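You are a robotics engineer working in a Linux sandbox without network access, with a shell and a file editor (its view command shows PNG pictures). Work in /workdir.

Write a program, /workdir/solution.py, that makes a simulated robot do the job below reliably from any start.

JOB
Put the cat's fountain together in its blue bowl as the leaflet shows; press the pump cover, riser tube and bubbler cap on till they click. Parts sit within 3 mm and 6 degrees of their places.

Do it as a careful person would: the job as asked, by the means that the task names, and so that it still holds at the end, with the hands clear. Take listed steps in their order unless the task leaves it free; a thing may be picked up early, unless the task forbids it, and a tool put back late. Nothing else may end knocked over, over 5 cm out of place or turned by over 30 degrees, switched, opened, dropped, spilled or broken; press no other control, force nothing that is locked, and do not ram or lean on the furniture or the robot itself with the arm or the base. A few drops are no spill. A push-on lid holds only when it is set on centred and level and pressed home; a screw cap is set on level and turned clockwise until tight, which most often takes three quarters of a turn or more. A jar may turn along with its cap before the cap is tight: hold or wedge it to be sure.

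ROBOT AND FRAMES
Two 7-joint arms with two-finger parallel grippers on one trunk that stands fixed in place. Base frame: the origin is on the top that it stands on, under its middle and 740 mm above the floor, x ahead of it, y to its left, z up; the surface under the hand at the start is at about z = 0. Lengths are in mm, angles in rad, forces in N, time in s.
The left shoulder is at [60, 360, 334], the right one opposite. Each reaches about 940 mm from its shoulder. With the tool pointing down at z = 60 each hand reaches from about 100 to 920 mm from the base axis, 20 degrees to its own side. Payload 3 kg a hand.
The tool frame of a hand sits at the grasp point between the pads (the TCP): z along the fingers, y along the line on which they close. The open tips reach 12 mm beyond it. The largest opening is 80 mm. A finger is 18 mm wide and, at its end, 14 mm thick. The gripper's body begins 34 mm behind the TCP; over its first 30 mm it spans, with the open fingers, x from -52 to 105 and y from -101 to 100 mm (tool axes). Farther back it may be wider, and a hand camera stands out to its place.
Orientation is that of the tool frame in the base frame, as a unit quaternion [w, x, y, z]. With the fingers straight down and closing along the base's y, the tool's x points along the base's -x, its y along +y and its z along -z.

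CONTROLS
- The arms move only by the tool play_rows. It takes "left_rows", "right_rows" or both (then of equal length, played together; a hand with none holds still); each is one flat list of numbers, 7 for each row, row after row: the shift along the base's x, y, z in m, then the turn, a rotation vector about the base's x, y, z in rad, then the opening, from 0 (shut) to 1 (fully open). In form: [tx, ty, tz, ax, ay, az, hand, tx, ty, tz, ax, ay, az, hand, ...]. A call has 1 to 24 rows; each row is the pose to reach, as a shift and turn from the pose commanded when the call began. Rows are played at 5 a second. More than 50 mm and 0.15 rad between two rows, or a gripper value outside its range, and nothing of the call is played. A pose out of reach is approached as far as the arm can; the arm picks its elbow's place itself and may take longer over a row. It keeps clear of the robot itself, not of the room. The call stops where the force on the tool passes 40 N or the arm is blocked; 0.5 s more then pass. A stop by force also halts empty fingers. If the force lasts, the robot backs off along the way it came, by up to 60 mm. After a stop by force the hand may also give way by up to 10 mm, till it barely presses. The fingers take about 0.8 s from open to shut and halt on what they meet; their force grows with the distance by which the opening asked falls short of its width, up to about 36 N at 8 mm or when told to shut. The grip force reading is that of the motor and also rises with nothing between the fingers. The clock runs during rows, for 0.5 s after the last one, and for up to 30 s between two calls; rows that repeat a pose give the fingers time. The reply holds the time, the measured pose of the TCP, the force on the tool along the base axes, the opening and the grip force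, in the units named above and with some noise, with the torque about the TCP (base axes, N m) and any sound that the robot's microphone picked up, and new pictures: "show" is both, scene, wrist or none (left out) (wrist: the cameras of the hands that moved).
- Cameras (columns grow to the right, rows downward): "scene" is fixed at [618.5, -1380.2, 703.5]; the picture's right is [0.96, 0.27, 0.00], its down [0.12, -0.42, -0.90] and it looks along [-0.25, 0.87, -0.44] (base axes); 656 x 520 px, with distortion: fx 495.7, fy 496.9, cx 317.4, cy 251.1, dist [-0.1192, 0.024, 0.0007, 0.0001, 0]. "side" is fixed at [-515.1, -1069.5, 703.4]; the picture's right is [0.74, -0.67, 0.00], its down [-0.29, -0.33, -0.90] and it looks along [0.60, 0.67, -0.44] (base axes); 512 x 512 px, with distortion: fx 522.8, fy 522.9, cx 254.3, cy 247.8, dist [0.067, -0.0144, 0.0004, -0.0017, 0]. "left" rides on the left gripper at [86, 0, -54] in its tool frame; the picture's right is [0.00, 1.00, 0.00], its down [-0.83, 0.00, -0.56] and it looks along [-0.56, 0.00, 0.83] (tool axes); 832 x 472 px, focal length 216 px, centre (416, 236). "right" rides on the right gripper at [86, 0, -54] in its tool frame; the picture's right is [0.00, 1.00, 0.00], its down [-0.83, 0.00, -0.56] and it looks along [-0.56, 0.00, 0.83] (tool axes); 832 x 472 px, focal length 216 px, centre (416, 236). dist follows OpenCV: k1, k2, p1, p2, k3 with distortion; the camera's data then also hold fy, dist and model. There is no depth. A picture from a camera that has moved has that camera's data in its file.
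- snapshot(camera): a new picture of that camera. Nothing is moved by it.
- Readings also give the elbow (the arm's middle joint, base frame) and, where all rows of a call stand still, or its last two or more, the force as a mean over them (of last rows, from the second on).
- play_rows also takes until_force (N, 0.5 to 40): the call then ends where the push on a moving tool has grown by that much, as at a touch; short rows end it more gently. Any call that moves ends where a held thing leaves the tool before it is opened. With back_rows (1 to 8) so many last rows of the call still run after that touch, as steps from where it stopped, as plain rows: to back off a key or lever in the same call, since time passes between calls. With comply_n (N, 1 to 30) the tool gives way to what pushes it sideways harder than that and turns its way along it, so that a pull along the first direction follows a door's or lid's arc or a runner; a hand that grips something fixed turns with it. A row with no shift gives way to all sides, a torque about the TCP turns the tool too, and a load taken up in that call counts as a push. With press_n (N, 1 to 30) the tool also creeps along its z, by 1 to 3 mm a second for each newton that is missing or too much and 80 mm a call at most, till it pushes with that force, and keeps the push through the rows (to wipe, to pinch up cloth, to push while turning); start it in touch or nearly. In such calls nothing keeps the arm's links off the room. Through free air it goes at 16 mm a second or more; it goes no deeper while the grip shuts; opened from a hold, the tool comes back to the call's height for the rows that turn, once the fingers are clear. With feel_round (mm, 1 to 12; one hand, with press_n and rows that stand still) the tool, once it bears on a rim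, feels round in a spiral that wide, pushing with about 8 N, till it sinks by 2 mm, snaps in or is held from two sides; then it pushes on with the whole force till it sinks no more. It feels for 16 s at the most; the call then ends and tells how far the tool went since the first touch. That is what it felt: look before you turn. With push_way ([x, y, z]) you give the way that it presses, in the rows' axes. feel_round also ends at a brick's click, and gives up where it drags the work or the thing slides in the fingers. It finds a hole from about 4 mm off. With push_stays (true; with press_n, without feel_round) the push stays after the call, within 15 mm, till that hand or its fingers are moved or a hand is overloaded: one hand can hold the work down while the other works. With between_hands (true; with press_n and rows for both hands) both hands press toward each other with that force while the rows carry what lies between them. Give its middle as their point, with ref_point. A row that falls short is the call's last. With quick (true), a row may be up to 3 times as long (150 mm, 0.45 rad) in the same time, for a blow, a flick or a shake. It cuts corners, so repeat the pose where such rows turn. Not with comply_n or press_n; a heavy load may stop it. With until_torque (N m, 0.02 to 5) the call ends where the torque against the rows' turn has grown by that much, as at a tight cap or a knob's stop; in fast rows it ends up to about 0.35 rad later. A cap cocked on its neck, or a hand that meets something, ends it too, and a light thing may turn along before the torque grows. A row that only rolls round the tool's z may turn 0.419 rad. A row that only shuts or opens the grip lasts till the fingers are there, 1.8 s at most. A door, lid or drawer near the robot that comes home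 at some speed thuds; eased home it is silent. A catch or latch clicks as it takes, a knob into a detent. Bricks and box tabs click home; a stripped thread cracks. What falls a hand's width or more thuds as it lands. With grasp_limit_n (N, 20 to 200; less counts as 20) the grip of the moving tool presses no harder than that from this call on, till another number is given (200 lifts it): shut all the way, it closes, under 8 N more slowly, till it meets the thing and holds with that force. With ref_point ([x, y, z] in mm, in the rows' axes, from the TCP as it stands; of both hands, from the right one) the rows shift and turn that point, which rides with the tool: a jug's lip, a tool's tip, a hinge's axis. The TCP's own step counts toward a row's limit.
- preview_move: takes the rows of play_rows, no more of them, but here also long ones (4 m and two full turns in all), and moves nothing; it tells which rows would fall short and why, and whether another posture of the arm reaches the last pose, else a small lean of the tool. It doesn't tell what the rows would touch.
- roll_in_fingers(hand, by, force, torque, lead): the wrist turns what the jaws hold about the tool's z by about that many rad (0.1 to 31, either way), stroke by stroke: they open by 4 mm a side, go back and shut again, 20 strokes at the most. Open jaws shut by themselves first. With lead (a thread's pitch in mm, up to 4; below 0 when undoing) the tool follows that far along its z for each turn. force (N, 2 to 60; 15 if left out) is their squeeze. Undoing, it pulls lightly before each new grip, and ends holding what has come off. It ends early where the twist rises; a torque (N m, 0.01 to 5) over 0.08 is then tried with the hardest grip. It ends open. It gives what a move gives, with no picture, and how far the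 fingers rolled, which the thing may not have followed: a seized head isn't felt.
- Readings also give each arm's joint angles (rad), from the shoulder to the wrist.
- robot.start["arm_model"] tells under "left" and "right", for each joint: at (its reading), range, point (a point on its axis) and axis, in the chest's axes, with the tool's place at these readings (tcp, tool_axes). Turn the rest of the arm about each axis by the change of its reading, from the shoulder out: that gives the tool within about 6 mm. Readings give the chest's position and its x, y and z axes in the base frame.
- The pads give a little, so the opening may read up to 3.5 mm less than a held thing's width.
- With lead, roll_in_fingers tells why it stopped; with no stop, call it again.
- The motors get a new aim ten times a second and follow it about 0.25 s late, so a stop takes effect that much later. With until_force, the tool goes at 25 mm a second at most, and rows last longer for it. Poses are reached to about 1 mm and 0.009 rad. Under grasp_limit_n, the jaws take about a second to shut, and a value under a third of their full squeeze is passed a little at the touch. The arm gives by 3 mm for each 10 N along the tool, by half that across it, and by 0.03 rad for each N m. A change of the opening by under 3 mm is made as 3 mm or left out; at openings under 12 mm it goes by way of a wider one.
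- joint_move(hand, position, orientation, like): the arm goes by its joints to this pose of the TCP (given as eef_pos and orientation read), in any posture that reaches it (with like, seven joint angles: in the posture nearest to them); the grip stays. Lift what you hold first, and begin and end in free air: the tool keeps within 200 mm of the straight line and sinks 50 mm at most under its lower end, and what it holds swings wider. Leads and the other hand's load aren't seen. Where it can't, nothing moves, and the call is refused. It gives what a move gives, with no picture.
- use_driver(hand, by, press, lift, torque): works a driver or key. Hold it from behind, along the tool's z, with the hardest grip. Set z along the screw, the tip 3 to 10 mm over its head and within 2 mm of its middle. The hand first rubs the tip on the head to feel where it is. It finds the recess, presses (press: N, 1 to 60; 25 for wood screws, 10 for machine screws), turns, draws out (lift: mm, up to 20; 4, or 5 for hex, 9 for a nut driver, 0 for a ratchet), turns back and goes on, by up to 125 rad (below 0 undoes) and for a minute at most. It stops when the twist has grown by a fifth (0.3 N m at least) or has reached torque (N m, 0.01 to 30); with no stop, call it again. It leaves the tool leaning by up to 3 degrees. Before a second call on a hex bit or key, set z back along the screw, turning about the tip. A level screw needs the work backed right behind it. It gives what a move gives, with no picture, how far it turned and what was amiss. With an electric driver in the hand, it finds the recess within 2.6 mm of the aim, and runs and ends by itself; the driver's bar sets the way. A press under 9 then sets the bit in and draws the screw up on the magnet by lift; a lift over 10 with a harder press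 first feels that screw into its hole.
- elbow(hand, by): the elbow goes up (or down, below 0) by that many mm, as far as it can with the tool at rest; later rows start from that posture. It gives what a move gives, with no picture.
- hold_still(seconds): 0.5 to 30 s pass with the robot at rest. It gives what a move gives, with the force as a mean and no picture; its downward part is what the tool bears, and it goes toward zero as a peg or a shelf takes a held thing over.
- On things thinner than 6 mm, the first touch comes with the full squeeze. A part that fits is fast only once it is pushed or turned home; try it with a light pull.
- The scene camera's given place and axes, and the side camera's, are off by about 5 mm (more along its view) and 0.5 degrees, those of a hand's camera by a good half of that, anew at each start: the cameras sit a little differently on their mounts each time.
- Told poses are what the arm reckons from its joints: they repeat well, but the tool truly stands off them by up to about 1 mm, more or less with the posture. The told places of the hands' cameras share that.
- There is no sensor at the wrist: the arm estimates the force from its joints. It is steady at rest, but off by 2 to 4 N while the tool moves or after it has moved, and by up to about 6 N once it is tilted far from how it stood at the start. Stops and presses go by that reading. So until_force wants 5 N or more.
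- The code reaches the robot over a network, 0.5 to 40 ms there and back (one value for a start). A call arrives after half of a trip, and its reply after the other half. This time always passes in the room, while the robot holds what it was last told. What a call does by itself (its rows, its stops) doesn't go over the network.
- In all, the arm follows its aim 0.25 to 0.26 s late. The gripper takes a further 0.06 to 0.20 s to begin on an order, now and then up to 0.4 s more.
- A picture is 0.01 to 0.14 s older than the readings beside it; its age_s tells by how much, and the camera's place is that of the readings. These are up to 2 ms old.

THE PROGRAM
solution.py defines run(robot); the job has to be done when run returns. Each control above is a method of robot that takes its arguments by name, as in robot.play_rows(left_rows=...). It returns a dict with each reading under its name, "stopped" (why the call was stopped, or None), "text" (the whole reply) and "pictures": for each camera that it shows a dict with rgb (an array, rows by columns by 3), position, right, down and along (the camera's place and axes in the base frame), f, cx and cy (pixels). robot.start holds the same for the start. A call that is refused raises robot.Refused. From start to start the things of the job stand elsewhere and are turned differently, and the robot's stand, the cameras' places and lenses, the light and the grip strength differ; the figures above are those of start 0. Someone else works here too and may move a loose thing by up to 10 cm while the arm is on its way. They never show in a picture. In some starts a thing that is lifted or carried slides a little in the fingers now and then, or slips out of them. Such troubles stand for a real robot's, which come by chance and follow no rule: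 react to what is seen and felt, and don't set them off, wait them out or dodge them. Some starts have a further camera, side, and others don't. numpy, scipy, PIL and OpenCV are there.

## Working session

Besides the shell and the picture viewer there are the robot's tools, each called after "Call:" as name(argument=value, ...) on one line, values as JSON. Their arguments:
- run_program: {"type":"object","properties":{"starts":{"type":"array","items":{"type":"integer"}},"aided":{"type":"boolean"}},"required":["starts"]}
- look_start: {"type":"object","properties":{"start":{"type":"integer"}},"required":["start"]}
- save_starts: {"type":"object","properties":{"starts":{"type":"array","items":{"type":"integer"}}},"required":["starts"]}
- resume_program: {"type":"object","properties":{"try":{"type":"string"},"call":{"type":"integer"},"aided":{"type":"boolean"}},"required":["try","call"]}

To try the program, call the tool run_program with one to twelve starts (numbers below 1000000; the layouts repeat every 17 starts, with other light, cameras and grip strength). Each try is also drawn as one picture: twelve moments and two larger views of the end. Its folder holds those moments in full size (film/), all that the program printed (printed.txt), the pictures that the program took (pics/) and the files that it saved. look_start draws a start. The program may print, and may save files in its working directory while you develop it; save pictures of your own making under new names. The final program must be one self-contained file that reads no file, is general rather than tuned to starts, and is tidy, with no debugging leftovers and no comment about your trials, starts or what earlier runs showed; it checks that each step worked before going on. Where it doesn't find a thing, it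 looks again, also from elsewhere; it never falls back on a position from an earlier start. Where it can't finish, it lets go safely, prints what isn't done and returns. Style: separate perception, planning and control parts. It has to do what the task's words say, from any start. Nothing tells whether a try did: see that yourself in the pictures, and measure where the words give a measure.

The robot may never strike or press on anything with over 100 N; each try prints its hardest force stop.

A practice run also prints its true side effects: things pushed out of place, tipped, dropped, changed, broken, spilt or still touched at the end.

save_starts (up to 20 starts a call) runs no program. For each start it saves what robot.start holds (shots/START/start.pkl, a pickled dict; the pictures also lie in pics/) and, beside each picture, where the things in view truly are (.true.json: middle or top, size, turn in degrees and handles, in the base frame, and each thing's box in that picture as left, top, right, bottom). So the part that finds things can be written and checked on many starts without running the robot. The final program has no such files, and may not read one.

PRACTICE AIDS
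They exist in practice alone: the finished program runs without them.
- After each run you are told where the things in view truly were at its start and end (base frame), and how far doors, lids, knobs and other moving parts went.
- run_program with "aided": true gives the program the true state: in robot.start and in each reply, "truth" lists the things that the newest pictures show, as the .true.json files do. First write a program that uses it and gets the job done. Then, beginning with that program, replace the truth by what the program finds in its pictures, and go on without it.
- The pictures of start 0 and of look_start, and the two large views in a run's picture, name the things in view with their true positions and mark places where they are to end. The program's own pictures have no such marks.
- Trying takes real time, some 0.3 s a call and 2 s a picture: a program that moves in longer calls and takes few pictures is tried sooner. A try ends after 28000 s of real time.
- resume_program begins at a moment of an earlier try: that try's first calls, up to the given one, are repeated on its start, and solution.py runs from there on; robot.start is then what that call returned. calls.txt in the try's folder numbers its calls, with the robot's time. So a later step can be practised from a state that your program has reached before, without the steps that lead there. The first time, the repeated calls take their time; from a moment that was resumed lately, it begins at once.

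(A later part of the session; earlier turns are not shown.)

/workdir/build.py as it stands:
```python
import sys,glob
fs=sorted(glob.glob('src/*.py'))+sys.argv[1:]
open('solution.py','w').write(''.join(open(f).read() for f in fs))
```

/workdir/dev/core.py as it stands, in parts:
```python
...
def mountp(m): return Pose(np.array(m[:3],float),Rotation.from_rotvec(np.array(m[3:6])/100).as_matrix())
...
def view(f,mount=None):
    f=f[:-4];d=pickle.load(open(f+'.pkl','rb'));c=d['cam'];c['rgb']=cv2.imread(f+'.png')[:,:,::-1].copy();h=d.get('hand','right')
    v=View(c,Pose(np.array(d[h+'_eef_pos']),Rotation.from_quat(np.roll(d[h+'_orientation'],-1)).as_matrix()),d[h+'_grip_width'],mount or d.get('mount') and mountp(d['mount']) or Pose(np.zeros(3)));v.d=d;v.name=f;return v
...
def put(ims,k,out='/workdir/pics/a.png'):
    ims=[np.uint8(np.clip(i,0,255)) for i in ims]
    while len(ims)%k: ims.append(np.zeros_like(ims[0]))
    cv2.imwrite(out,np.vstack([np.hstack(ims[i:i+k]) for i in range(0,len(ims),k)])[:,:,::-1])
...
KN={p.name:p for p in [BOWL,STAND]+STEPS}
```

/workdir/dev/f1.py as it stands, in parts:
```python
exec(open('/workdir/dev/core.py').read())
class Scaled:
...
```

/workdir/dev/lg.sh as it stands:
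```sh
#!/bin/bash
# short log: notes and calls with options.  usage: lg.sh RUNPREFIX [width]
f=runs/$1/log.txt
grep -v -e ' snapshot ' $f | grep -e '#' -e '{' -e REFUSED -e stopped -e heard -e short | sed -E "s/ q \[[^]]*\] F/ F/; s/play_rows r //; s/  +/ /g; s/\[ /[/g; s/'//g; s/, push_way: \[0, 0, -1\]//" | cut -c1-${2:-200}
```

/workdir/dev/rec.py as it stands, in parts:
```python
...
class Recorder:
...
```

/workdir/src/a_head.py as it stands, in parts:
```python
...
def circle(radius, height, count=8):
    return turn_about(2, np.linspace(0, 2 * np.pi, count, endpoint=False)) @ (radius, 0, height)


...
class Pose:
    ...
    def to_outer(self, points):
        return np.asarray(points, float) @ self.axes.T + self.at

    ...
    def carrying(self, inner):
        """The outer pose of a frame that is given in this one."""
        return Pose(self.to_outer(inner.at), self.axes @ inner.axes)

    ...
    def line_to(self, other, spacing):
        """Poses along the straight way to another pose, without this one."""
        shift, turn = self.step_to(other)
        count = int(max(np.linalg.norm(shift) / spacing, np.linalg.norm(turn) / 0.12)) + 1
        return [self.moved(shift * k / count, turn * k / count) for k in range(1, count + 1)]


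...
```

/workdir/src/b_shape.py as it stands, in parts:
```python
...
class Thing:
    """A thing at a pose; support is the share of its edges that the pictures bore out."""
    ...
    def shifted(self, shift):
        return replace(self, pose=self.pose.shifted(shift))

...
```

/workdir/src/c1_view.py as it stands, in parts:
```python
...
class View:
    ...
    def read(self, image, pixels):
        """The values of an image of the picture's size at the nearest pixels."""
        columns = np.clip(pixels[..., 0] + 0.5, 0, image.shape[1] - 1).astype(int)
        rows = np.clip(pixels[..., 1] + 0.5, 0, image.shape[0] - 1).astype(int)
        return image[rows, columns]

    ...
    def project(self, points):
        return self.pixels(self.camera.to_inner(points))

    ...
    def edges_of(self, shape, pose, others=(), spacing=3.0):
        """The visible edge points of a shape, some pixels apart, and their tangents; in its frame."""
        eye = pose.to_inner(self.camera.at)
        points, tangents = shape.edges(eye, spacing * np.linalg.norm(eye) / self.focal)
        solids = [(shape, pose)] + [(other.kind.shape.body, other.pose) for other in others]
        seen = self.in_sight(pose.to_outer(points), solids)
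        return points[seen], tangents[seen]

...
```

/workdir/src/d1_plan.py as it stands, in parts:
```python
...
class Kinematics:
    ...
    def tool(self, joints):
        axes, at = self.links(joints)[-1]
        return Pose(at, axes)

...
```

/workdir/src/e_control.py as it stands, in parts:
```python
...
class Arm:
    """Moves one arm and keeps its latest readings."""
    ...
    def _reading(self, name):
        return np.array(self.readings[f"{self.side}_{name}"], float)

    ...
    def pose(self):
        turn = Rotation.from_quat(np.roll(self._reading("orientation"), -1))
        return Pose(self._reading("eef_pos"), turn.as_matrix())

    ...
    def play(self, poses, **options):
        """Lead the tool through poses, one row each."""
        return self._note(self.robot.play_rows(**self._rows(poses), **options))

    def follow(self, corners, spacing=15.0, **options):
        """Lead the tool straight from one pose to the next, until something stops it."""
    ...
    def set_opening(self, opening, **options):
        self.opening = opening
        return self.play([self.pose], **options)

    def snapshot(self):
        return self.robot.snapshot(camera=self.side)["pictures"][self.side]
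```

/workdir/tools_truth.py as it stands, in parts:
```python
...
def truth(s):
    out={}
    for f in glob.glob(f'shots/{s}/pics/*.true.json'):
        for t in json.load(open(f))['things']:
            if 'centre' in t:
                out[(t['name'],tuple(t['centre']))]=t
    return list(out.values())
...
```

Call:
run_program(starts=[2,5,7,8,10,11,13,15,14,4], aided=true)

```text
start 2: the program ran to its end; ended at 440 s after 299 calls; force stops 0; side effects: none; picture: runs/022_start2/film.png
truly, at the start (base frame, mm): fountain bowl middle [315.0, -393.0, 30.0], turned -88.0 degrees; pump motor middle [181.0, -273.0, 11.0], turned -121.0 degrees; impeller middle [155.0, -458.0, 18.0], turned -99.0 degrees; foam sleeve middle [184.0, -546.0, 13.0], turned -89.0 degrees; filter holder middle [375.0, -610.0, 11.0], turned -65.0 degrees; charcoal cartridge middle [134.0, -624.0, 8.0], turned -85.0 degrees; charcoal cartridge middle [216.0, -806.0, 8.0], turned -73.0 degrees; drinking disc middle [396.0, -162.0, 11.0], turned -95.0 degrees; spout cup middle [254.0, -111.0, 14.0], turned -111.0 degrees; pump cover middle [250.0, -196.0, 15.0], turned -86.0 degrees; riser tube middle [232.0, -709.0, 35.0], turned -71.0 degrees; bubbler cap middle [186.0, -713.0, 8.0], turned -102.0 degrees; yellow t-shirt middle [416.0, 211.0, 2.0], its own corners (two of the hem, then the upper outer ends) [[166.0, 348.0, 2.0], [207.0, 17.0, 2.0], [561.0, -26.0, 3.0], [499.0, 475.0, 3.0]], the middle of its top edge [617.0, 235.0, 2.0], 100% lying open; impeller stand middle [155.0, -458.0, 6.0], turned -99.0 degrees; white clothespin middle [235.0, -35.0, 8.0], turned 14.0 degrees
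truly, at the end (base frame, mm): fountain bowl middle [315.0, -393.0, 30.0], turned -88.0 degrees; pump motor middle [315.0, -393.0, 17.0], turned -126.0 degrees; impeller middle [315.0, -393.0, 25.0], turned 90.0 degrees; foam sleeve middle [315.0, -394.0, 19.0], turned -44.0 degrees; filter holder middle [315.0, -393.0, 47.0], turned -90.0 degrees; charcoal cartridge middle [314.0, -338.0, 47.0], turned -65.0 degrees; charcoal cartridge middle [315.0, -449.0, 47.0], turned 42.0 degrees; drinking disc middle [315.0, -393.0, 65.0], turned -95.0 degrees; spout cup middle [315.0, -393.0, 90.0], turned -171.0 degrees; pump cover middle [315.0, -393.0, 39.0], turned -161.0 degrees; riser tube middle [315.0, -393.0, 78.0], turned -175.0 degrees; bubbler cap middle [315.0, -393.0, 113.0], turned -146.0 degrees; yellow t-shirt middle [416.0, 211.0, 2.0], its own corners (two of the hem, then the upper outer ends) [[166.0, 348.0, 2.0], [207.0, 17.0, 2.0], [561.0, -26.0, 3.0], [499.0, 475.0, 3.0]], the middle of its top edge [617.0, 235.0, 2.0], 100% lying open; fountain leaflet middle [604.0, -450.0, 133.0], turned -90.0 degrees; impeller stand middle [156.0, -458.0, 6.0], turned -99.0 degrees; folded blue t-shirt middle [448.0, 622.0, 31.0], turned -89.0 degrees
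The fountain is assembled.
real 583 s, robot 440 s

start 5: the program ran to its end; ended at 416 s after 290 calls; force stops 0; side effects: none; picture: runs/022_start5/film.png
truly, at the start (base frame, mm): fountain bowl middle [310.0, -350.0, 30.0], turned -90.0 degrees; pump motor middle [180.0, -285.0, 11.0], turned -86.0 degrees; impeller middle [154.0, -489.0, 18.0], turned -73.0 degrees; foam sleeve middle [195.0, -562.0, 13.0], turned -85.0 degrees; filter holder middle [375.0, -560.0, 11.0], turned -65.0 degrees; charcoal cartridge middle [218.0, -635.0, 8.0], turned -81.0 degrees; charcoal cartridge middle [192.0, -708.0, 8.0], turned -84.0 degrees; drinking disc middle [370.0, -134.0, 11.0], turned -92.0 degrees; spout cup middle [106.0, -156.0, 14.0], turned -111.0 degrees; pump cover middle [228.0, -172.0, 15.0], turned -71.0 degrees; riser tube middle [429.0, -715.0, 35.0], turned -114.0 degrees; bubbler cap middle [388.0, -757.0, 8.0], turned -81.0 degrees; fountain leaflet middle [603.0, -378.0, 133.0], turned -90.0 degrees; impeller stand middle [154.0, -489.0, 6.0], turned -73.0 degrees
truly, at the end (base frame, mm): fountain bowl middle [346.0, -371.0, 30.0], turned -91.0 degrees; pump motor middle [346.0, -371.0, 17.0], turned -117.0 degrees; impeller middle [346.0, -371.0, 25.0], turned -32.0 degrees; foam sleeve middle [346.0, -371.0, 19.0], turned -42.0 degrees; filter holder middle [346.0, -371.0, 47.0], turned -89.0 degrees; charcoal cartridge middle [344.0, -316.0, 47.0], turned -75.0 degrees; charcoal cartridge middle [347.0, -426.0, 47.0], turned 30.0 degrees; drinking disc middle [346.0, -371.0, 65.0], turned -93.0 degrees; spout cup middle [346.0, -371.0, 90.0], turned -171.0 degrees; pump cover middle [346.0, -371.0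, 39.0], turned -146.0 degrees; riser tube middle [346.0, -371.0, 78.0], turned 140.0 degrees; bubbler cap middle [346.0, -371.0, 113.0], turned -40.0 degrees; yellow t-shirt middle [416.0, 261.0, 2.0], its own corners (two of the hem, then the upper outer ends) [[166.0, 398.0, 2.0], [207.0, 67.0, 2.0], [561.0, 24.0, 3.0], [499.0, 525.0, 3.0]], the middle of its top edge [617.0, 285.0, 2.0], 100% lying open; impeller stand middle [154.0, -489.0, 6.0], turned -73.0 degrees; white clothespin middle [235.0, 15.0, 8.0], turned 14.0 degrees; fountain leaflet middle [603.0, -378.0, 133.0], turned -90.0 degrees
The fountain is assembled.
real 558 s, robot 416 s

start 7: the program ran to its end; ended at 450 s after 308 calls; force stops 0; side effects: none; picture: runs/022_start7/film.png
truly, at the start (base frame, mm): fountain bowl middle [310.0, -350.0, 30.0], turned -90.0 degrees; pump motor middle [148.0, -236.0, 11.0], turned -108.0 degrees; impeller middle [172.0, -438.0, 18.0], turned -122.0 degrees; foam sleeve middle [218.0, -574.0, 13.0], turned -89.0 degrees; filter holder middle [375.0, -560.0, 11.0], turned -65.0 degrees; charcoal cartridge middle [141.0, -525.0, 8.0], turned -83.0 degrees; charcoal cartridge middle [123.0, -706.0, 8.0], turned -99.0 degrees; drinking disc middle [366.0, -132.0, 11.0], turned -90.0 degrees; spout cup middle [100.0, -112.0, 14.0], turned -55.0 degrees; pump cover middle [215.0, -175.0, 15.0], turned -100.0 degrees; riser tube middle [240.0, -703.0, 35.0], turned -64.0 degrees; bubbler cap middle [384.0, -754.0, 8.0], turned -74.0 degrees; fountain leaflet middle [604.0, -400.0, 133.0], turned -90.0 degrees; yellow t-shirt middle [416.0, 261.0, 2.0], its own corners (two of the hem, then the upper outer ends) [[166.0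, 398.0, 2.0], [207.0, 67.0, 2.0], [561.0, 24.0, 3.0], [499.0, 525.0, 3.0]], the middle of its top edge [617.0, 285.0, 2.0], 100% lying open
truly, at the end (base frame, mm): fountain bowl middle [310.0, -350.0, 30.0], turned -90.0 degrees; pump motor middle [311.0, -350.0, 17.0], turned -118.0 degrees; foam sleeve middle [310.0, -351.0, 19.0], turned -44.0 degrees; filter holder middle [310.0, -350.0, 47.0], turned -90.0 degrees; charcoal cartridge middle [310.0, -294.0, 47.0], turned 41.0 degrees; charcoal cartridge middle [310.0, -405.0, 47.0], turned 10.0 degrees; drinking disc middle [311.0, -350.0, 65.0], turned -90.0 degrees; spout cup middle [311.0, -350.0, 90.0], turned -10.0 degrees; pump cover middle [311.0, -350.0, 39.0], turned -145.0 degrees; riser tube middle [311.0, -350.0, 78.0], turned -154.0 degrees; bubbler cap middle [311.0, -350.0, 113.0], turned -149.0 degrees; yellow t-shirt middle [416.0, 261.0, 2.0], its own corners (two of the hem, then the upper outer ends) [[166.0, 398.0, 2.0], [207.0, 67.0, 2.0], [561.0, 24.0, 3.0], [499.0, 525.0, 3.0]], the middle of its top edge [617.0, 285.0, 2.0], 100% lying open; impeller stand middle [172.0, -438.0, 6.0], turned -122.0 degrees; fountain leaflet middle [604.0, -400.0, 133.0], turned -90.0 degrees; white clothespin middle [235.0, 15.0, 8.0], turned 14.0 degrees; folded blue t-shirt middle [448.0, 672.0, 31.0], turned -89.0 degrees
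foam sleeve: it slipped out of the fingers
The fountain is assembled.
real 595 s, robot 450 s

start 8: the program ran to its end; ended at 403 s after 270 calls; force stops 0; side effects: none; picture: runs/022_start8/film.png
truly, at the start (base frame, mm): fountain bowl middle [310.0, -450.0, 30.0], turned -90.0 degrees; pump motor middle [192.0, -302.0, 11.0], turned -80.0 degrees; impeller middle [157.0, -527.0, 18.0], turned -101.0 degrees; foam sleeve middle [170.0, -605.0, 13.0], turned -74.0 degrees; filter holder middle [375.0, -660.0, 11.0], turned -65.0 degrees; charcoal cartridge middle [158.0, -754.0, 8.0], turned -113.0 degrees; charcoal cartridge middle [154.0, -688.0, 8.0], turned -93.0 degrees; drinking disc middle [381.0, -233.0, 11.0], turned -88.0 degrees; spout cup middle [106.0, -207.0, 14.0], turned -96.0 degrees; pump cover middle [251.0, -292.0, 15.0], turned -63.0 degrees; riser tube middle [234.0, -746.0, 35.0], turned -58.0 degrees; bubbler cap middle [283.0, -852.0, 8.0], turned -98.0 degrees; impeller stand middle [157.0, -527.0, 6.0], turned -101.0 degrees
truly, at the end (base frame, mm): fountain bowl middle [310.0, -450.0, 30.0], turned -90.0 degrees; pump motor middle [311.0, -450.0, 17.0], turned -103.0 degrees; foam sleeve middle [310.0, -450.0, 19.0], turned -28.0 degrees; filter holder middle [310.0, -450.0, 47.0], turned -90.0 degrees; charcoal cartridge middle [310.0, -395.0, 47.0], turned -108.0 degrees; charcoal cartridge middle [310.0, -505.0, 47.0], turned 17.0 degrees; drinking disc middle [311.0, -450.0, 65.0], turned 137.0 degrees; spout cup middle [311.0, -450.0, 90.0], turned -126.0 degrees; pump cover middle [311.0, -450.0, 39.0], turned 87.0 degrees; riser tube middle [311.0, -450.0, 78.0], turned -163.0 degrees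; bubbler cap middle [311.0, -450.0, 113.0], turned -175.0 degrees; yellow t-shirt middle [416.0, 161.0, 2.0], its own corners (two of the hem, then the upper outer ends) [[166.0, 298.0, 2.0], [207.0, -33.0, 2.0], [561.0, -76.0, 3.0], [499.0, 425.0, 3.0]], the middle of its top edge [617.0, 185.0, 2.0], 100% lying open; impeller stand middle [157.0, -527.0, 6.0], turned -101.0 degrees; fountain leaflet middle [604.0, -500.0, 133.0], turned -90.0 degrees; folded blue t-shirt middle [448.0, 572.0, 31.0], turned -89.0 degrees; folded green t-shirt middle [446.0, 575.0, 10.0], turned -91.0 degrees
The fountain is assembled.
real 556 s, robot 403 s

start 10: the program ran to its end; ended at 382 s after 260 calls; force stops 0; side effects: none; picture: runs/022_start10/film.png
truly, at the start (base frame, mm): fountain bowl middle [355.0, -347.0, 30.0], turned -92.0 degrees; pump motor middle [135.0, -254.0, 11.0], turned -117.0 degrees; impeller middle [164.0, -478.0, 18.0], turned -110.0 degrees; foam sleeve middle [202.0, -559.0, 13.0], turned -99.0 degrees; filter holder middle [375.0, -560.0, 11.0], turned -65.0 degrees; charcoal cartridge middle [179.0, -629.0, 8.0], turned -100.0 degrees; charcoal cartridge middle [232.0, -727.0, 8.0], turned -112.0 degrees; drinking disc middle [396.0, -141.0, 11.0], turned -86.0 degrees; spout cup middle [152.0, -129.0, 14.0], turned -119.0 degrees; pump cover middle [239.0, -181.0, 15.0], turned -102.0 degrees; riser tube middle [339.0, -744.0, 35.0], turned -76.0 degrees; bubbler cap middle [349.0, -796.0, 8.0], turned -95.0 degrees; white clothespin middle [235.0, 15.0, 8.0], turned 14.0 degrees; yellow t-shirt middle [416.0, 261.0, 2.0], its own corners (two of the hem, then the upper outer ends) [[166.0, 398.0, 2.0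], [207.0, 67.0, 2.0], [561.0, 24.0, 3.0], [499.0, 525.0, 3.0]], the middle of its top edge [617.0, 285.0, 2.0], 100% lying open; impeller stand middle [164.0, -478.0, 6.0], turned -110.0 degrees
truly, at the end (base frame, mm): fountain bowl middle [355.0, -347.0, 30.0], turned -92.0 degrees; impeller middle [356.0, -348.0, 25.0], turned -107.0 degrees; foam sleeve middle [355.0, -347.0, 19.0], turned 22.0 degrees; filter holder middle [356.0, -347.0, 47.0], turned 90.0 degrees; charcoal cartridge middle [355.0, -292.0, 47.0], turned 165.0 degrees; charcoal cartridge middle [356.0, -403.0, 47.0], turned -33.0 degrees; drinking disc middle [356.0, -348.0, 65.0], turned 124.0 degrees; spout cup middle [356.0, -348.0, 90.0], turned -103.0 degrees; pump cover middle [356.0, -348.0, 39.0], turned -56.0 degrees; riser tube middle [356.0, -348.0, 78.0], turned -76.0 degrees; bubbler cap middle [356.0, -348.0, 113.0], turned -63.0 degrees; yellow t-shirt middle [416.0, 261.0, 2.0], its own corners (two of the hem, then the upper outer ends) [[166.0, 398.0, 2.0], [207.0, 67.0, 2.0], [561.0, 24.0, 3.0], [499.0, 525.0, 3.0]], the middle of its top edge [617.0, 285.0, 2.0], 100% lying open; impeller stand middle [164.0, -478.0, 6.0], turned -110.0 degrees; white clothespin middle [235.0, 15.0, 8.0], turned 14.0 degrees; fountain leaflet middle [604.0, -388.0, 133.0], turned -90.0 degrees; folded blue t-shirt middle [448.0, 672.0, 31.0], turned -89.0 degrees
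The fountain is assembled.
real 525 s, robot 382 s

start 11: the program ran to its end; ended at 538 s after 409 calls; force stops 0; side effects: none; picture: runs/022_start11/film.png
truly, at the start (base frame, mm): fountain bowl middle [334.0, -395.0, 30.0], turned -87.0 degrees; pump motor middle [198.0, -351.0, 11.0], turned -105.0 degrees; impeller middle [189.0, -500.0, 18.0], turned -75.0 degrees; foam sleeve middle [211.0, -607.0, 13.0], turned -69.0 degrees; filter holder middle [375.0, -610.0, 11.0], turned -65.0 degrees; charcoal cartridge middle [118.0, -597.0, 8.0], turned -73.0 degrees; charcoal cartridge middle [173.0, -723.0, 8.0], turned -81.0 degrees; drinking disc middle [379.0, -168.0, 11.0], turned -98.0 degrees; spout cup middle [140.0, -215.0, 14.0], turned -54.0 degrees; pump cover middle [223.0, -204.0, 15.0], turned -63.0 degrees; riser tube middle [285.0, -761.0, 35.0], turned -67.0 degrees; bubbler cap middle [264.0, -843.0, 8.0], turned -94.0 degrees; impeller stand middle [189.0, -500.0, 6.0], turned -75.0 degrees; yellow t-shirt middle [416.0, 211.0, 2.0], its own corners (two of the hem, then the upper outer ends) [[166.0, 348.0, 2.0], [207.0, 17.0, 2.0], [561.0, -26.0, 3.0], [499.0, 475.0, 3.0]], the middle of its top edge [617.0, 235.0, 2.0], 100% lying open
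truly, at the end (base frame, mm): 
charcoal cartridge: the right arm was stopped on its way: stopped (right hand): the held thing left the tool; the commanded pose is now the measured one
spout cup: the right arm was stopped on its way: stopped (right hand): the held thing left the tool; the commanded pose is now the measured one
spout cup: it is not to be seen
spout cup: it is not to be seen
spout cup: it is not to be seen
spout cup: it is not to be seen
spout cup: it is not to be seen
spout cup: it is not to be seen
Not done: spout cup, bubbler cap
real 688 s, robot 538 s

start 13: the program ran to its end; ended at 391 s after 273 calls; force stops 0; side effects: none; picture: runs/022_start13/film.png
truly, at the start (base frame, mm): fountain bowl middle [314.0, -348.0, 30.0], turned -89.0 degrees; pump motor middle [143.0, -249.0, 11.0], turned -121.0 degrees; impeller middle [221.0, -487.0, 18.0], turned -81.0 degrees; foam sleeve middle [225.0, -563.0, 13.0], turned -90.0 degrees; filter holder middle [375.0, -560.0, 11.0], turned -65.0 degrees; charcoal cartridge middle [146.0, -512.0, 8.0], turned -84.0 degrees; charcoal cartridge middle [183.0, -635.0, 8.0], turned -106.0 degrees; drinking disc middle [392.0, -137.0, 11.0], turned -100.0 degrees; spout cup middle [114.0, -116.0, 14.0], turned -102.0 degrees; pump cover middle [226.0, -116.0, 15.0], turned -88.0 degrees; riser tube middle [188.0, -726.0, 35.0], turned -110.0 degrees; bubbler cap middle [281.0, -782.0, 8.0], turned -96.0 degrees; white clothespin middle [235.0, 15.0, 8.0], turned 14.0 degrees; yellow t-shirt middle [416.0, 261.0, 2.0], its own corners (two of the hem, then the upper outer ends) [[166.0, 398.0, 2.0], [207.0, 67.0, 2.0], [561.0, 24.0, 3.0], [499.0, 525.0, 3.0]], the middle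 of its top edge [617.0, 285.0, 2.0], 100% lying open; fountain leaflet middle [604.0, -400.0, 133.0], turned -90.0 degrees
truly, at the end (base frame, mm): fountain bowl middle [314.0, -347.0, 30.0], turned -89.0 degrees; foam sleeve middle [313.0, -347.0, 19.0], turned -45.0 degrees; filter holder middle [313.0, -348.0, 47.0], turned -90.0 degrees; charcoal cartridge middle [313.0, -293.0, 47.0], turned 41.0 degrees; charcoal cartridge middle [314.0, -403.0, 47.0], turned -11.0 degrees; drinking disc middle [314.0, -347.0, 65.0], turned -100.0 degrees; spout cup middle [314.0, -347.0, 90.0], turned 93.0 degrees; pump cover middle [314.0, -347.0, 39.0], turned -163.0 degrees; riser tube middle [314.0, -347.0, 78.0], turned 146.0 degrees; bubbler cap middle [314.0, -347.0, 113.0], turned -141.0 degrees; yellow t-shirt middle [416.0, 261.0, 2.0], its own corners (two of the hem, then the upper outer ends) [[166.0, 398.0, 2.0], [207.0, 67.0, 2.0], [561.0, 24.0, 3.0], [499.0, 525.0, 3.0]], the middle of its top edge [617.0, 285.0, 2.0], 100% lying open; impeller stand middle [221.0, -487.0, 6.0], turned -81.0 degrees; fountain leaflet middle [604.0, -400.0, 133.0], turned -90.0 degrees; white clothespin middle [235.0, 15.0, 8.0], turned 14.0 degrees; folded blue t-shirt middle [448.0, 672.0, 31.0], turned -89.0 degrees; folded green t-shirt middle [446.0, 675.0, 10.0], turned -91.0 degrees
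The fountain is assembled.
real 530 s, robot 391 s

start 15: the program ran to its end; ended at 484 s after 328 calls; force stops 0; side effects: none; picture: runs/022_start15/film.png
truly, at the start (base frame, mm): fountain bowl middle [330.0, -345.0, 30.0], turned -89.0 degrees; pump motor middle [193.0, -241.0, 11.0], turned -95.0 degrees; impeller middle [195.0, -394.0, 18.0], turned -81.0 degrees; foam sleeve middle [225.0, -563.0, 13.0], turned -90.0 degrees; filter holder middle [375.0, -560.0, 11.0], turned -65.0 degrees; charcoal cartridge middle [151.0, -511.0, 8.0], turned -59.0 degrees; charcoal cartridge middle [348.0, -735.0, 8.0], turned -107.0 degrees; drinking disc middle [383.0, -136.0, 11.0], turned -88.0 degrees; spout cup middle [185.0, -61.0, 14.0], turned -80.0 degrees; pump cover middle [215.0, -186.0, 15.0], turned -79.0 degrees; riser tube middle [216.0, -632.0, 35.0], turned -102.0 degrees; bubbler cap middle [237.0, -708.0, 8.0], turned -109.0 degrees; fountain leaflet middle [606.0, -379.0, 133.0], turned -90.0 degrees; impeller stand middle [195.0, -394.0, 6.0], turned -81.0 degrees; white clothespin middle [235.0, 15.0, 8.0], turned 14.0 degrees
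truly, at the end (base frame, mm): fountain bowl middle [330.0, -343.0, 30.0], turned -88.0 degrees; foam sleeve middle [329.0, -343.0, 19.0], turned -60.0 degrees; filter holder middle [330.0, -343.0, 47.0], turned -90.0 degrees; charcoal cartridge middle [330.0, -288.0, 47.0], turned 66.0 degrees; charcoal cartridge middle [330.0, -398.0, 47.0], turned 3.0 degrees; drinking disc middle [330.0, -342.0, 65.0], turned 107.0 degrees; spout cup middle [330.0, -342.0, 90.0], turned -140.0 degrees; riser tube middle [330.0, -343.0, 78.0], turned -12.0 degrees; bubbler cap middle [330.0, -343.0, 113.0], turned -168.0 degrees; yellow t-shirt middle [416.0, 261.0, 2.0], its own corners (two of the hem, then the upper outer ends) [[166.0, 398.0, 2.0], [207.0, 67.0, 2.0], [561.0, 24.0, 3.0], [499.0, 525.0, 3.0]], the middle of its top edge [617.0, 285.0, 2.0], 100% lying open; impeller stand middle [195.0, -394.0, 6.0], turned -81.0 degrees; white clothespin middle [235.0, 15.0, 8.0], turned 14.0 degrees; fountain leaflet middle [606.0, -379.0, 133.0], turned -90.0 degrees; folded blue t-shirt middle [448.0, 672.0, 31.0], turned -89.0 degrees; folded green t-shirt middle [446.0, 675.0, 10.0], turned -91.0 degrees; red tin middle [250.0, 650.0, 18.0], turned -90.0 degrees
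filter holder: it is not where it was seen
The fountain is assembled.
real 635 s, robot 484 s

start 14: the program ran to its end; ended at 549 s after 380 calls; force stops 0; side effects: none; picture: runs/022_start14/film.png
truly, at the start (base frame, mm): fountain bowl middle [310.0, -350.0, 30.0], turned -90.0 degrees; pump motor middle [154.0, -266.0, 11.0], turned -105.0 degrees; impeller middle [152.0, -415.0, 18.0], turned -96.0 degrees; foam sleeve middle [203.0, -546.0, 13.0], turned -100.0 degrees; filter holder middle [375.0, -560.0, 11.0], turned -65.0 degrees; charcoal cartridge middle [194.0, -631.0, 8.0], turned -87.0 degrees; charcoal cartridge middle [105.0, -701.0, 8.0], turned -107.0 degrees; drinking disc middle [378.0, -125.0, 11.0], turned -83.0 degrees; spout cup middle [111.0, -103.0, 14.0], turned -91.0 degrees; pump cover middle [207.0, -198.0, 15.0], turned -56.0 degrees; riser tube middle [212.0, -701.0, 35.0], turned -109.0 degrees; bubbler cap middle [222.0, -764.0, 8.0], turned -108.0 degrees; fountain leaflet middle [604.0, -403.0, 133.0], turned -90.0 degrees; white clothespin middle [235.0, 15.0, 8.0], turned 14.0 degrees
truly, at the end (base frame, mm): fountain bowl middle [311.0, -349.0, 30.0], turned -92.0 degrees; foam sleeve middle [310.0, -348.0, 19.0], turned -55.0 degrees; filter holder middle [312.0, -349.0, 47.0], turned -90.0 degrees; charcoal cartridge middle [311.0, -293.0, 47.0], turned -97.0 degrees; charcoal cartridge middle [311.0, -404.0, 47.0], turned 3.0 degrees; drinking disc middle [312.0, -348.0, 65.0], turned -68.0 degrees; spout cup middle [312.0, -348.0, 90.0], turned -15.0 degrees; pump cover middle [312.0, -348.0, 39.0], turned -146.0 degrees; riser tube middle [312.0, -348.0, 78.0], turned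 175.0 degrees; bubbler cap middle [312.0, -348.0, 113.0], turned -153.0 degrees; yellow t-shirt middle [416.0, 261.0, 2.0], its own corners (two of the hem, then the upper outer ends) [[166.0, 398.0, 2.0], [207.0, 67.0, 2.0], [561.0, 24.0, 3.0], [499.0, 525.0, 3.0]], the middle of its top edge [617.0, 285.0, 2.0], 100% lying open; fountain leaflet middle [604.0, -403.0, 133.0], turned -90.0 degrees; impeller stand middle [153.0, -415.0, 6.0], turned -96.0 degrees; white clothespin middle [235.0, 15.0, 8.0], turned 14.0 degrees; folded blue t-shirt middle [448.0, 672.0, 31.0], turned -89.0 degrees; folded green t-shirt middle [446.0, 675.0, 10.0], turned -91.0 degrees
The fountain is assembled.
real 708 s, robot 549 s

start 4: the program ran to its end; ended at 499 s after 353 calls; force stops 0; side effects: none; picture: runs/022_start4/film.png
truly, at the start (base frame, mm): fountain bowl middle [310.0, -350.0, 30.0], turned -90.0 degrees; pump motor middle [269.0, -221.0, 11.0], turned -97.0 degrees; impeller middle [143.0, -429.0, 18.0], turned -124.0 degrees; foam sleeve middle [222.0, -570.0, 13.0], turned -95.0 degrees; filter holder middle [375.0, -560.0, 11.0], turned -65.0 degrees; charcoal cartridge middle [149.0, -549.0, 8.0], turned -73.0 degrees; charcoal cartridge middle [148.0, -724.0, 8.0], turned -120.0 degrees; drinking disc middle [392.0, -137.0, 11.0], turned -86.0 degrees; spout cup middle [220.0, -71.0, 14.0], turned -93.0 degrees; pump cover middle [233.0, -164.0, 15.0], turned -102.0 degrees; riser tube middle [328.0, -719.0, 35.0], turned -89.0 degrees; bubbler cap middle [303.0, -775.0, 8.0], turned -75.0 degrees; fountain leaflet middle [604.0, -414.0, 133.0], turned -90.0 degrees; white clothespin middle [235.0, 15.0, 8.0], turned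 14.0 degrees
truly, at the end (base frame, mm): fountain bowl middle [308.0, -350.0, 30.0], turned -87.0 degrees; pump motor middle [308.0, -350.0, 17.0], turned -154.0 degrees; impeller middle [309.0, -350.0, 25.0], turned -115.0 degrees; foam sleeve middle [307.0, -350.0, 19.0], turned -51.0 degrees; filter holder middle [308.0, -351.0, 47.0], turned -90.0 degrees; charcoal cartridge middle [307.0, -296.0, 47.0], turned 22.0 degrees; charcoal cartridge middle [308.0, -406.0, 47.0], turned -11.0 degrees; drinking disc middle [308.0, -350.0, 65.0], turned -71.0 degrees; spout cup middle [308.0, -350.0, 90.0], turned 132.0 degrees; pump cover middle [308.0, -350.0, 39.0], turned -177.0 degrees; riser tube middle [308.0, -350.0, 78.0], turned -180.0 degrees; bubbler cap middle [308.0, -350.0, 113.0], turned -135.0 degrees; yellow t-shirt middle [416.0, 261.0, 2.0], its own corners (two of the hem, then the upper outer ends) [[166.0, 398.0, 2.0], [207.0, 67.0, 2.0], [561.0, 24.0, 3.0], [499.0, 525.0, 3.0]], the middle of its top edge [617.0, 285.0, 2.0], 100% lying open; fountain leaflet middle [604.0, -414.0, 133.0], turned -90.0 degrees; impeller stand middle [143.0, -429.0, 6.0], turned -123.0 degrees; white clothespin middle [235.0, 15.0, 8.0], turned 14.0 degrees
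drinking disc: the bowl is not where it was seen
drinking disc: the bowl is not where it was seen
The fountain is assembled.
real 656 s, robot 499 s
```

```bash
cd /workdir
f() { sed -E "s/ q \[[^]]*\] F \[[^]]*\]//; s/play_rows r //; s/  +/ /g; s/\[ /[/g" | grep -v 'route [0-9]' | cut -c1-${1:-170}; }
echo 11; grep -B7 -A5 'TROUBLE the right arm' runs/022_start11/log.txt | f; echo 7;  grep -B9 -A3 'TROUBLE' runs/022_start7/log.txt | f;  echo 4; grep -B6 'TROUBLE' runs/022_start4/log.txt | f; echo 5; grep -e making_room -e '# slide' runs/022_start5/log.txt | f; ls runs/022_start11/*.png | tail -45 | head -12
```

```text
11
 # confirm cartr [173.1 -723.3 -0.2] tilt0.0 s0.93 T[118.0, -597.0] z0.0 t0 T[173.0, -723.0] z0.0 t0
173 t 255.1 [172.8, -723.5, 21.7] w 50.4 0.0 {'until_force': 10} 
174 t 256.5 [172.8, -723.6, 21.7] w 38.5 24.6 {'grasp_limit_n': 40} 
175 t 257.8 [173.2, -723.2, 44.0] w 38.5 25.8 
 # route None True 3s
176 joint_move r t 262.7 [211.7, -707.7, 51.9] w 0.0 20.0 stopped (right hand): the held thing left the tool; the commanded pose is now the measured ['stopped (right hand
 # !!!!! TROUBLE the right arm was stopped on its way: stopped (right hand): the held thing left the tool; the commanded pose is now the measured one | last: cartr [173.1
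177 t 265.6 [210.3, -708.3, 109.1] w 0.0 19.7 {'until_force': 15} 
178 t 267.1 [210.4, -708.3, 109.1] w 79.6 0.1 
179 joint_move r t 268.8 [246.4, -709.8, 122.3] w 79.6 0.0 
180 joint_move r t 270.4 [169.9, -700.3, 186.9] w 79.6 0.0 
--
 # confirm cup [140.2 -215.5 -0.1] tilt0.0 s0.85 T[140.0, -215.0] z0.0 t0
255 t 375.3 [140.3, -215.6, 23.0] w 66.0 0.0 {'until_force': 10} 
256 t 376.9 [140.3, -215.6, 22.9] w 53.0 24.8 {'grasp_limit_n': 40} 
257 t 378.2 [139.5, -215.2, 51.0] w 53.0 25.0 
258 joint_move r t 379.8 [188.8, -151.1, 78.6] w 53.0 25.2 
259 joint_move r t 381.2 [238.2, -176.8, 91.4] w 0.0 15.0 stopped (right hand): the held thing left the tool; the commanded pose is now the measured ['stopped (right hand
 # !!!!! TROUBLE the right arm was stopped on its way: stopped (right hand): the held thing left the tool; the commanded pose is now the measured one | last: cup [140.2 -
260 t 382.4 [237.5, -176.4, 109.6] w 0.0 13.8 {'until_force': 15} 
261 t 383.9 [237.6, -176.3, 109.7] w 80.1 0.0 
262 joint_move r t 385.9 [505.8, -308.3, 139.6] w 80.1 0.1 
263 joint_move r t 387.9 [491.6, -543.1, 172.8] w 80.1 0.1 
7
 # confirm sleev [218.9 -574.9 -0.1] tilt0.0 s0.81 T[218.0, -574.0] z0.0 t0
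106 t 151.0 [219.0, -574.8, 22.8] w 66.9 0.0 {'until_force': 10} 
107 t 151.9 [219.0, -574.8, 22.7] w 56.8 0.1 {'grasp_limit_n': 40} 
108 t 152.8 [219.0, -574.8, 23.0] w 46.2 2.7 {'grasp_limit_n': 40} stopped in row 1 (right hand): the held thing left the tool; the commanded pose is now the 
109 t 154.1 [218.4, -575.2, 48.9] w 46.4 2.4 
110 joint_move r t 155.1 [253.0, -566.2, 74.8] w 49.5 0.1 
111 joint_move r t 156.6 [320.8, -405.3, 108.3] w 49.5 0.1 
112 joint_move r t 158.3 [311.0, -350.6, 93.1] w 49.5 0.0 
 # !!!!! TROUBLE it slipped out of the fingers | last: sleev [218.9 -574.9 -0.1] tilt0.0 s0.81; sleev [218.9 -574.9 -0.1] tilt0.0 s0.82
113 t 159.5 [310.8, -350.9, 110.1] w 49.5 0.0 {'until_force': 15} 
114 t 160.4 [310.8, -350.9, 110.1] w 79.6 0.0 
4
235 t 340.8 [392.9, -138.8, 47.8] w 27.6 29.2 
236 joint_move r t 342.1 [418.6, -189.9, 98.8] w 27.6 29.1 
237 joint_move r t 343.3 [386.5, -273.6, 144.3] w 27.6 28.8 
238 snapshot s238_aim_disc
 # watch_held disc in grip [1. -0.16 0.51] [-0.11 -0.37] s0.68 0.66
 # !!!!! TROUBLE the bowl is not where it was seen | last: bowl [306.8 -352.5 -1.1] tilt0.0 s0.33; bowl [306.8 -352.5 -1.1] tilt0.0 s0.33
--
264 t 377.1 [394.4, -138.6, 48.2] w 27.2 29.3 
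265 joint_move r t 378.5 [397.3, -166.0, 132.4] w 27.2 29.0 
266 joint_move r t 379.6 [387.1, -273.7, 144.4] w 27.2 29.2 
267 snapshot s267_aim_disc
 # watch_held disc in grip [-0.39 -0.32 0.02] [-0.48 -0.44] s0.62 0.66
 # !!!!! TROUBLE the bowl is not where it was seen | last: bowl [308.8 -352.2 0.4] tilt0.0 s0.41; bowl [307.6 -350.3 0.1] tilt0.0 s0.40
5
 # making_room [38.97 -22.5 0. ]
 # slide_bowl bowl [348.6 -371.6 -0.1] tilt0.0 s0.73; bowl [348.6 -371.6 -0.1] tilt0.0 s0.73T[349.0, -372.0] z0.0 t0 17s
 # slide_bowl bowl [345.7 -370.9 -0.1] tilt0.0 s0.68; bowl [345.7 -370.9 -0.1] tilt0.0 s0.68T[345.0, -371.0] z0.0 t0 16s
runs/022_start11/s309_look_from_cup.png
runs/022_start11/s313_look_from_cup.png
runs/022_start11/s315_look_from_cup.png
runs/022_start11/s317_look_from_cup.png
runs/022_start11/s319_look_from_cup.png
runs/022_start11/s321_look_from_cup.png
runs/022_start11/s323_look_from_cup.png
runs/022_start11/s326_look_from_cup.png
runs/022_start11/s328_look_from_cup.png
runs/022_start11/s330_look_from_cup.png
runs/022_start11/s332_look_from_cup.png
runs/022_start11/s334_look_from_cup.png
```

View /workdir/runs/022_start11/film.png

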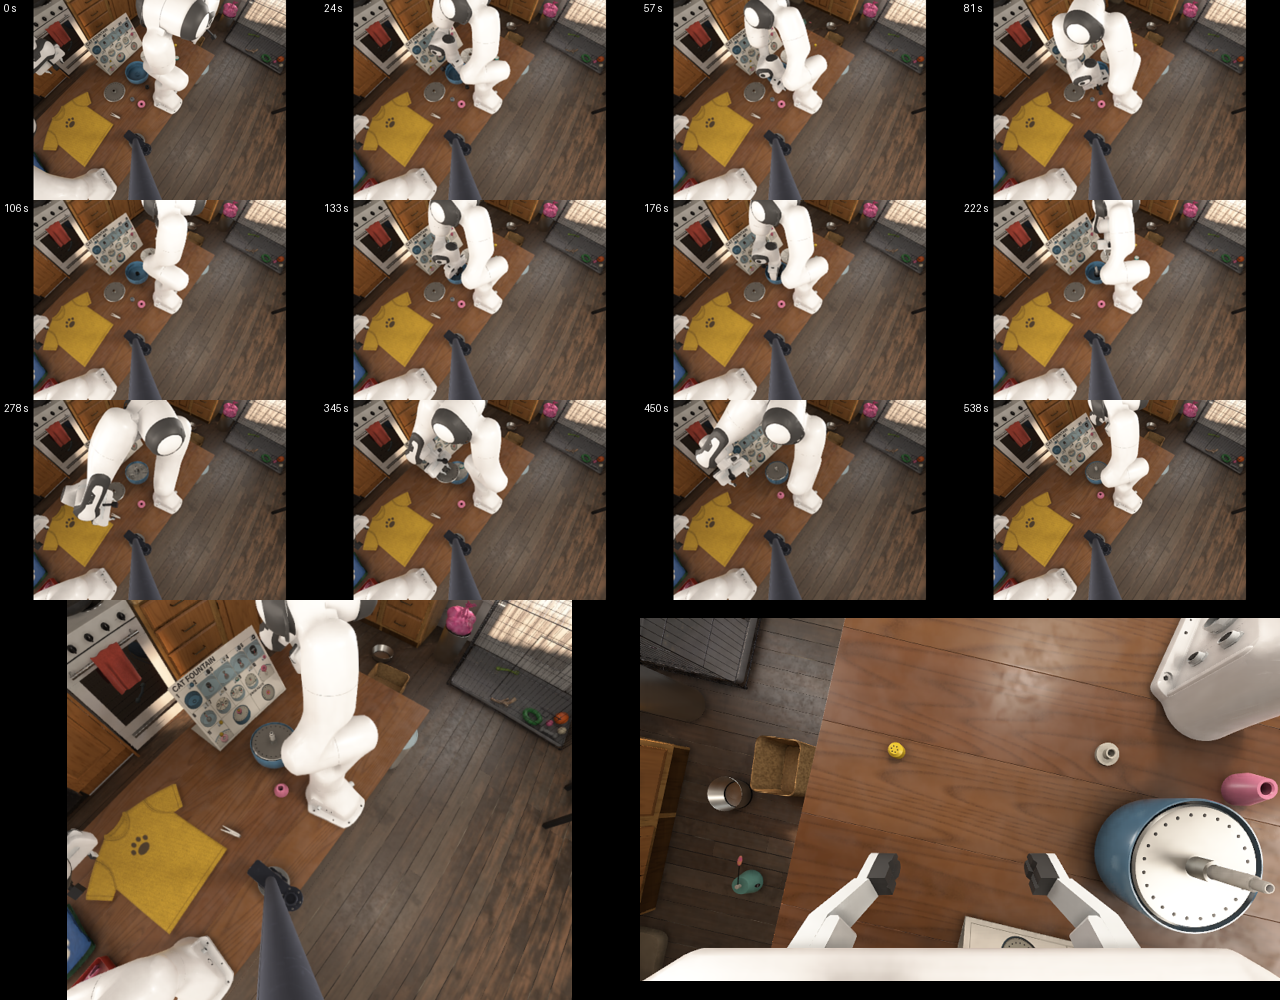

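```bash
cd /workdir; f() { sed -E "s/ q \[[^]]*\] F/ F/; s/play_rows r //; s/  +/ /g; s/\[ /[/g" | grep -v 'route [0-9]' | cut -c1-${1:-170}; }
grep -B9 '# slide_bowl bowl \[345' runs/022_start5/log.txt | f 220; grep -B9 -E '# slide_bowl bowl \[ ?345' runs/022_start5/log.txt | f 220
for s in 2 5 8 10 11 13 15 14 4; do dev/lg.sh 022_start$s 170 | grep -v 'route [0-9]' | sed -n '/===== sleev/,/===== tube/p' | grep -E '^[0-9]' | tail -n +3 | sed -E 's/^[0-9]+ t [0-9.]+ \[[^,]*,[^,]*, ([^]]*)\] F \[[^]]*\]/z\1/; s/stopped in row.*held thing.*/LEFT/; s/stopped.*force on the tool.*/FORCE/; s/\{[^}]*\}//' | tr '\n' '|'; echo; done
grep -h '# aim' runs/022_*/log.txt | grep -oE 'bowl \[[^]]*\] tilt0.0 s[0-9.]+$' | awk '{print substr($NF,2,3)}' | sort | uniq -c | tr '\n' ' '
cat > dev/z2.py <<'E'
exec(open('/workdir/dev/core.py').read())
ims=[]
for f in sys.argv[1:]:
    v=view(glob.glob('runs/'+f+'*.png')[0]); th=[Thing(KN[n],mountp(m)) for n,m in v.d['things']]
    if v.d.get('held'): th.append(Thing(KN[v.d['held'][0]],v.tool.carrying(mountp(v.d['held'][1]))))
    im=v.rgb.copy().astype(np.uint8); b=th[0]
    P=v.project(b.pose.to_outer(v.edges_of(b.kind.shape,b.pose,th[1:],spacing=4)[0]))
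    for u in P: cv2.circle(im,tuple(np.int32(np.round(u))),1,(255,0,0),-1)
    ims.append(im)
put(ims,1)
E
python3 dev/z2.py 022_start4/s238
```

```text
78 joint_move r t 115.8 [204.6, -515.9, 148.8] F [0.8, 0.3, 2.1] w 17.9 0.0 
79 joint_move r t 117.5 [271.1, -327.2, 87.0] F [-0.1, -0.7, 0.7] w 17.9 0.1 
80 snapshot s080_slide_bowl_impeller
81 t 119.4 [271.3, -328.0, 56.7] F [1.3, -0.2, 2.7] w 17.9 0.0 {'until_force': 10} 
82 t 121.4 [271.2, -327.4, 57.6] F [1.4, -0.4, 2.0] w 5.3 21.2 {'grasp_limit_n': 20} 
83 t 122.5 [267.9, -326.1, 57.4] F [-0.9, 2.0, 1.6] w 5.3 21.1 {'until_force': 15} stopped in row 3 (right hand): the force on the tool changed by as much as was asked; the 
84 t 123.4 [268.6, -326.8, 57.3] F [1.0, 0.5, 1.6] w 18.2 0.1 
85 t 124.6 [268.7, -326.5, 87.1] F [1.1, -0.7, 1.1] w 18.2 0.1 
86 snapshot s086_slide_bowl_impeller
 # slide_bowl bowl [345.7 -370.9 -0.1] tilt0.0 s0.68; bowl [345.7 -370.9 -0.1] tilt0.0 s0.68T[345.0, -371.0] z0.0 t0 16s
z24.6 w 49.5 1.9  |z45.8 w 51.5 7.8  |z30.5 w 54.5 16.5  |
z23.9 w 49.0 2.0  LEFT|z44.0 w 51.4 11.5  |z29.7 w 53.3 25.3  |
z23.2 w 49.3 1.9  |z46.0 w 51.5 9.1  |z30.9 w 54.4 21.6  |
z24.1 w 49.3 1.6  |110 joint_move REFUSED it found no way there; nothing moved [-1.13 -0.45 1.51 2.95 1.14 0.5 -3.07]|111 joint_move REFUSED it found no way there; nothing moved [-1.34 -0.06 1.19 2.88 1.57 0.11 -3.03]|112 joint_move r t 166.8 [300.4, -547.2, 79.3] F [-2.0, 0.0, 1.1] w 49.0 1.6 stopped (right hand): the held thing left the tool; the commanded pose is now the measured [s|z45.5 w 51.0 7.9  |z30.0 w 54.3 20.0  |
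z23.9 w 50.2 3.2  |z49.7 w 49.3 1.4 LEFT|z51.9 w 49.3 1.7  |z37.7 w 53.2 11.8  |
z24.8 w 49.1 1.9  |z28.5 w 49.0 1.1 LEFT|z44.2 w 51.4 11.7  |z31.1 w 52.8 21.9  |
z24.1 w 49.9 2.5  |z45.3 w 51.9 9.0  |z30.0 w 54.5 18.6  |
z24.8 w 48.0 2.4  LEFT|z45.8 w 50.8 15.8  |z30.7 w 53.9 36.9  FORCE|
z23.6 w 49.6 1.7  |z44.1 w 52.4 10.4  |z29.9 w 54.4 18.0  |
      1 0.4      18 0.5      73 0.6       8 0.7 
```

View /workdir/pics/a.png

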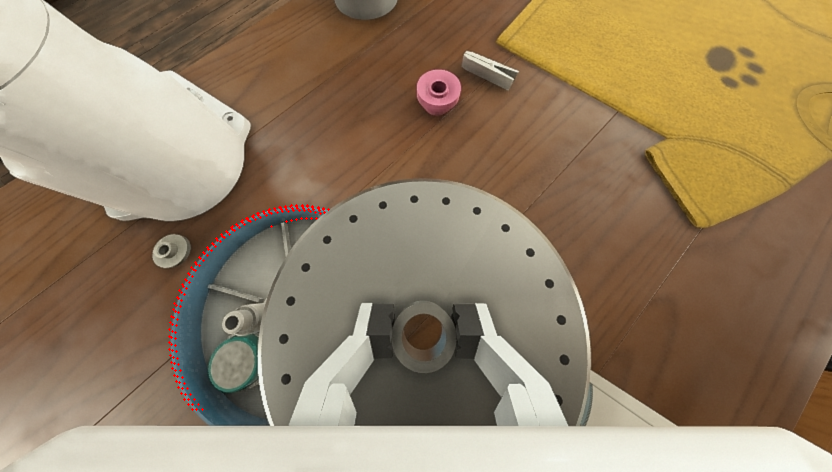

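```bash
cd /workdir; cat > dev/x2.py <<'E'

def run(robot):
    r = Recorder(robot); a = Arm(r, 'right', dict(robot.start)); home = a.pose
    def st(rep): return '%.1f/%.1f%s' % (a.width, a._reading('gripper_force'), 'L' if rep['stopped'] and 'held' in rep['stopped'] else 'S' if rep['stopped'] else '')
    def z():
        a.snapshot(); T = r.truth['foam sleeve']; return 'dz%.0f t%s' % (a.pose.at[2] - T['centre'][2], T.get('tilt'))
    for target in (53.5, 52, 50, 47, 44, 40, 52, 47, 44):
        out = [st(a.set_opening(target, grasp_limit_n=40))]
        a.opening = min(a.opening, a.width)
        out.append(st(a.play([a.pose] * 4)))
        for d in ((0, 0, 15), (0, 0, 25), (30, 0, 25), (-10, 0, 25), (30, 0, 25), (0, 0, 25), (0, 0, 25)):
            out.append(st(a.play(a.pose.line_to(home.shifted(d), 15) + [home.shifted(d)] * 2)))
        out.append(z())
        a.follow([home], 5, until_force=8); a.set_opening(67); a.play([home] * 5)
        print(target, *out)
E
python3 build.py dev/rec.py dev/x2.py; grep -n -A4 '# confirm sleev' runs/022_start13/log.txt | cut -c1-120; grep -c REFUSED runs/022_start13/log.txt;  grep -n REFUSED runs/022_start13/log.txt | cut -c1-20; sed -n '92,112p' runs/022_start13/calls.txt | cut -c1-80
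```

```text
148:   # confirm sleev [ 224.6 -562.4   -0.1] tilt0.0 s0.82 T[225.0, -563.0] z0.0 t0
149-100 play_rows r t 138.5 [225.0, -562.5, 23.7] q [-0.99, 0.38, 0.29, 2.63, 2.48, -0.18, 0.72] F [1.8, 0.6, 1.5] w 66.
150-101 play_rows r t 139.4 [225.2, -562.6, 24.7] q [-0.98, 0.38, 0.28, 2.63, 2.48, -0.18, 0.73] F [0.5, 0.0, 0.2] w 56.
151-102 play_rows r t 140.3 [225.2, -562.6, 24.8] q [-0.98, 0.38, 0.28, 2.63, 2.48, -0.18, 0.73] F [0.5, 0.0, 0.6] w 49.
152-103 play_rows r t 140.8 [225.5, -562.6, 28.5] q [-1.02, 0.37, 0.32, 2.63, 2.48, -0.19, 0.71] F [1.7, -0.4, 0.0] w 49
5
184:125 joint_move R
274:187 joint_move R
337:232 joint_move R
367:253 joint_move R
370:256 joint_move R
92 128.9 s play_rows
93 130.3 s play_rows
94 131.8 s play_rows
95 131.8 s snapshot
96 133.7 s play_rows
97 135.2 s joint_move
98 136.9 s joint_move
99 136.9 s snapshot
100 138.5 s play_rows
101 139.4 s play_rows
102 140.3 s play_rows
103 140.8 s play_rows
104 142.0 s play_rows
105 143.5 s joint_move
106 145.0 s joint_move
107 145.0 s snapshot
108 147.7 s play_rows
109 147.7 s snapshot
110 148.7 s play_rows
111 150.6 s play_rows
112 152.4 s play_rows
```

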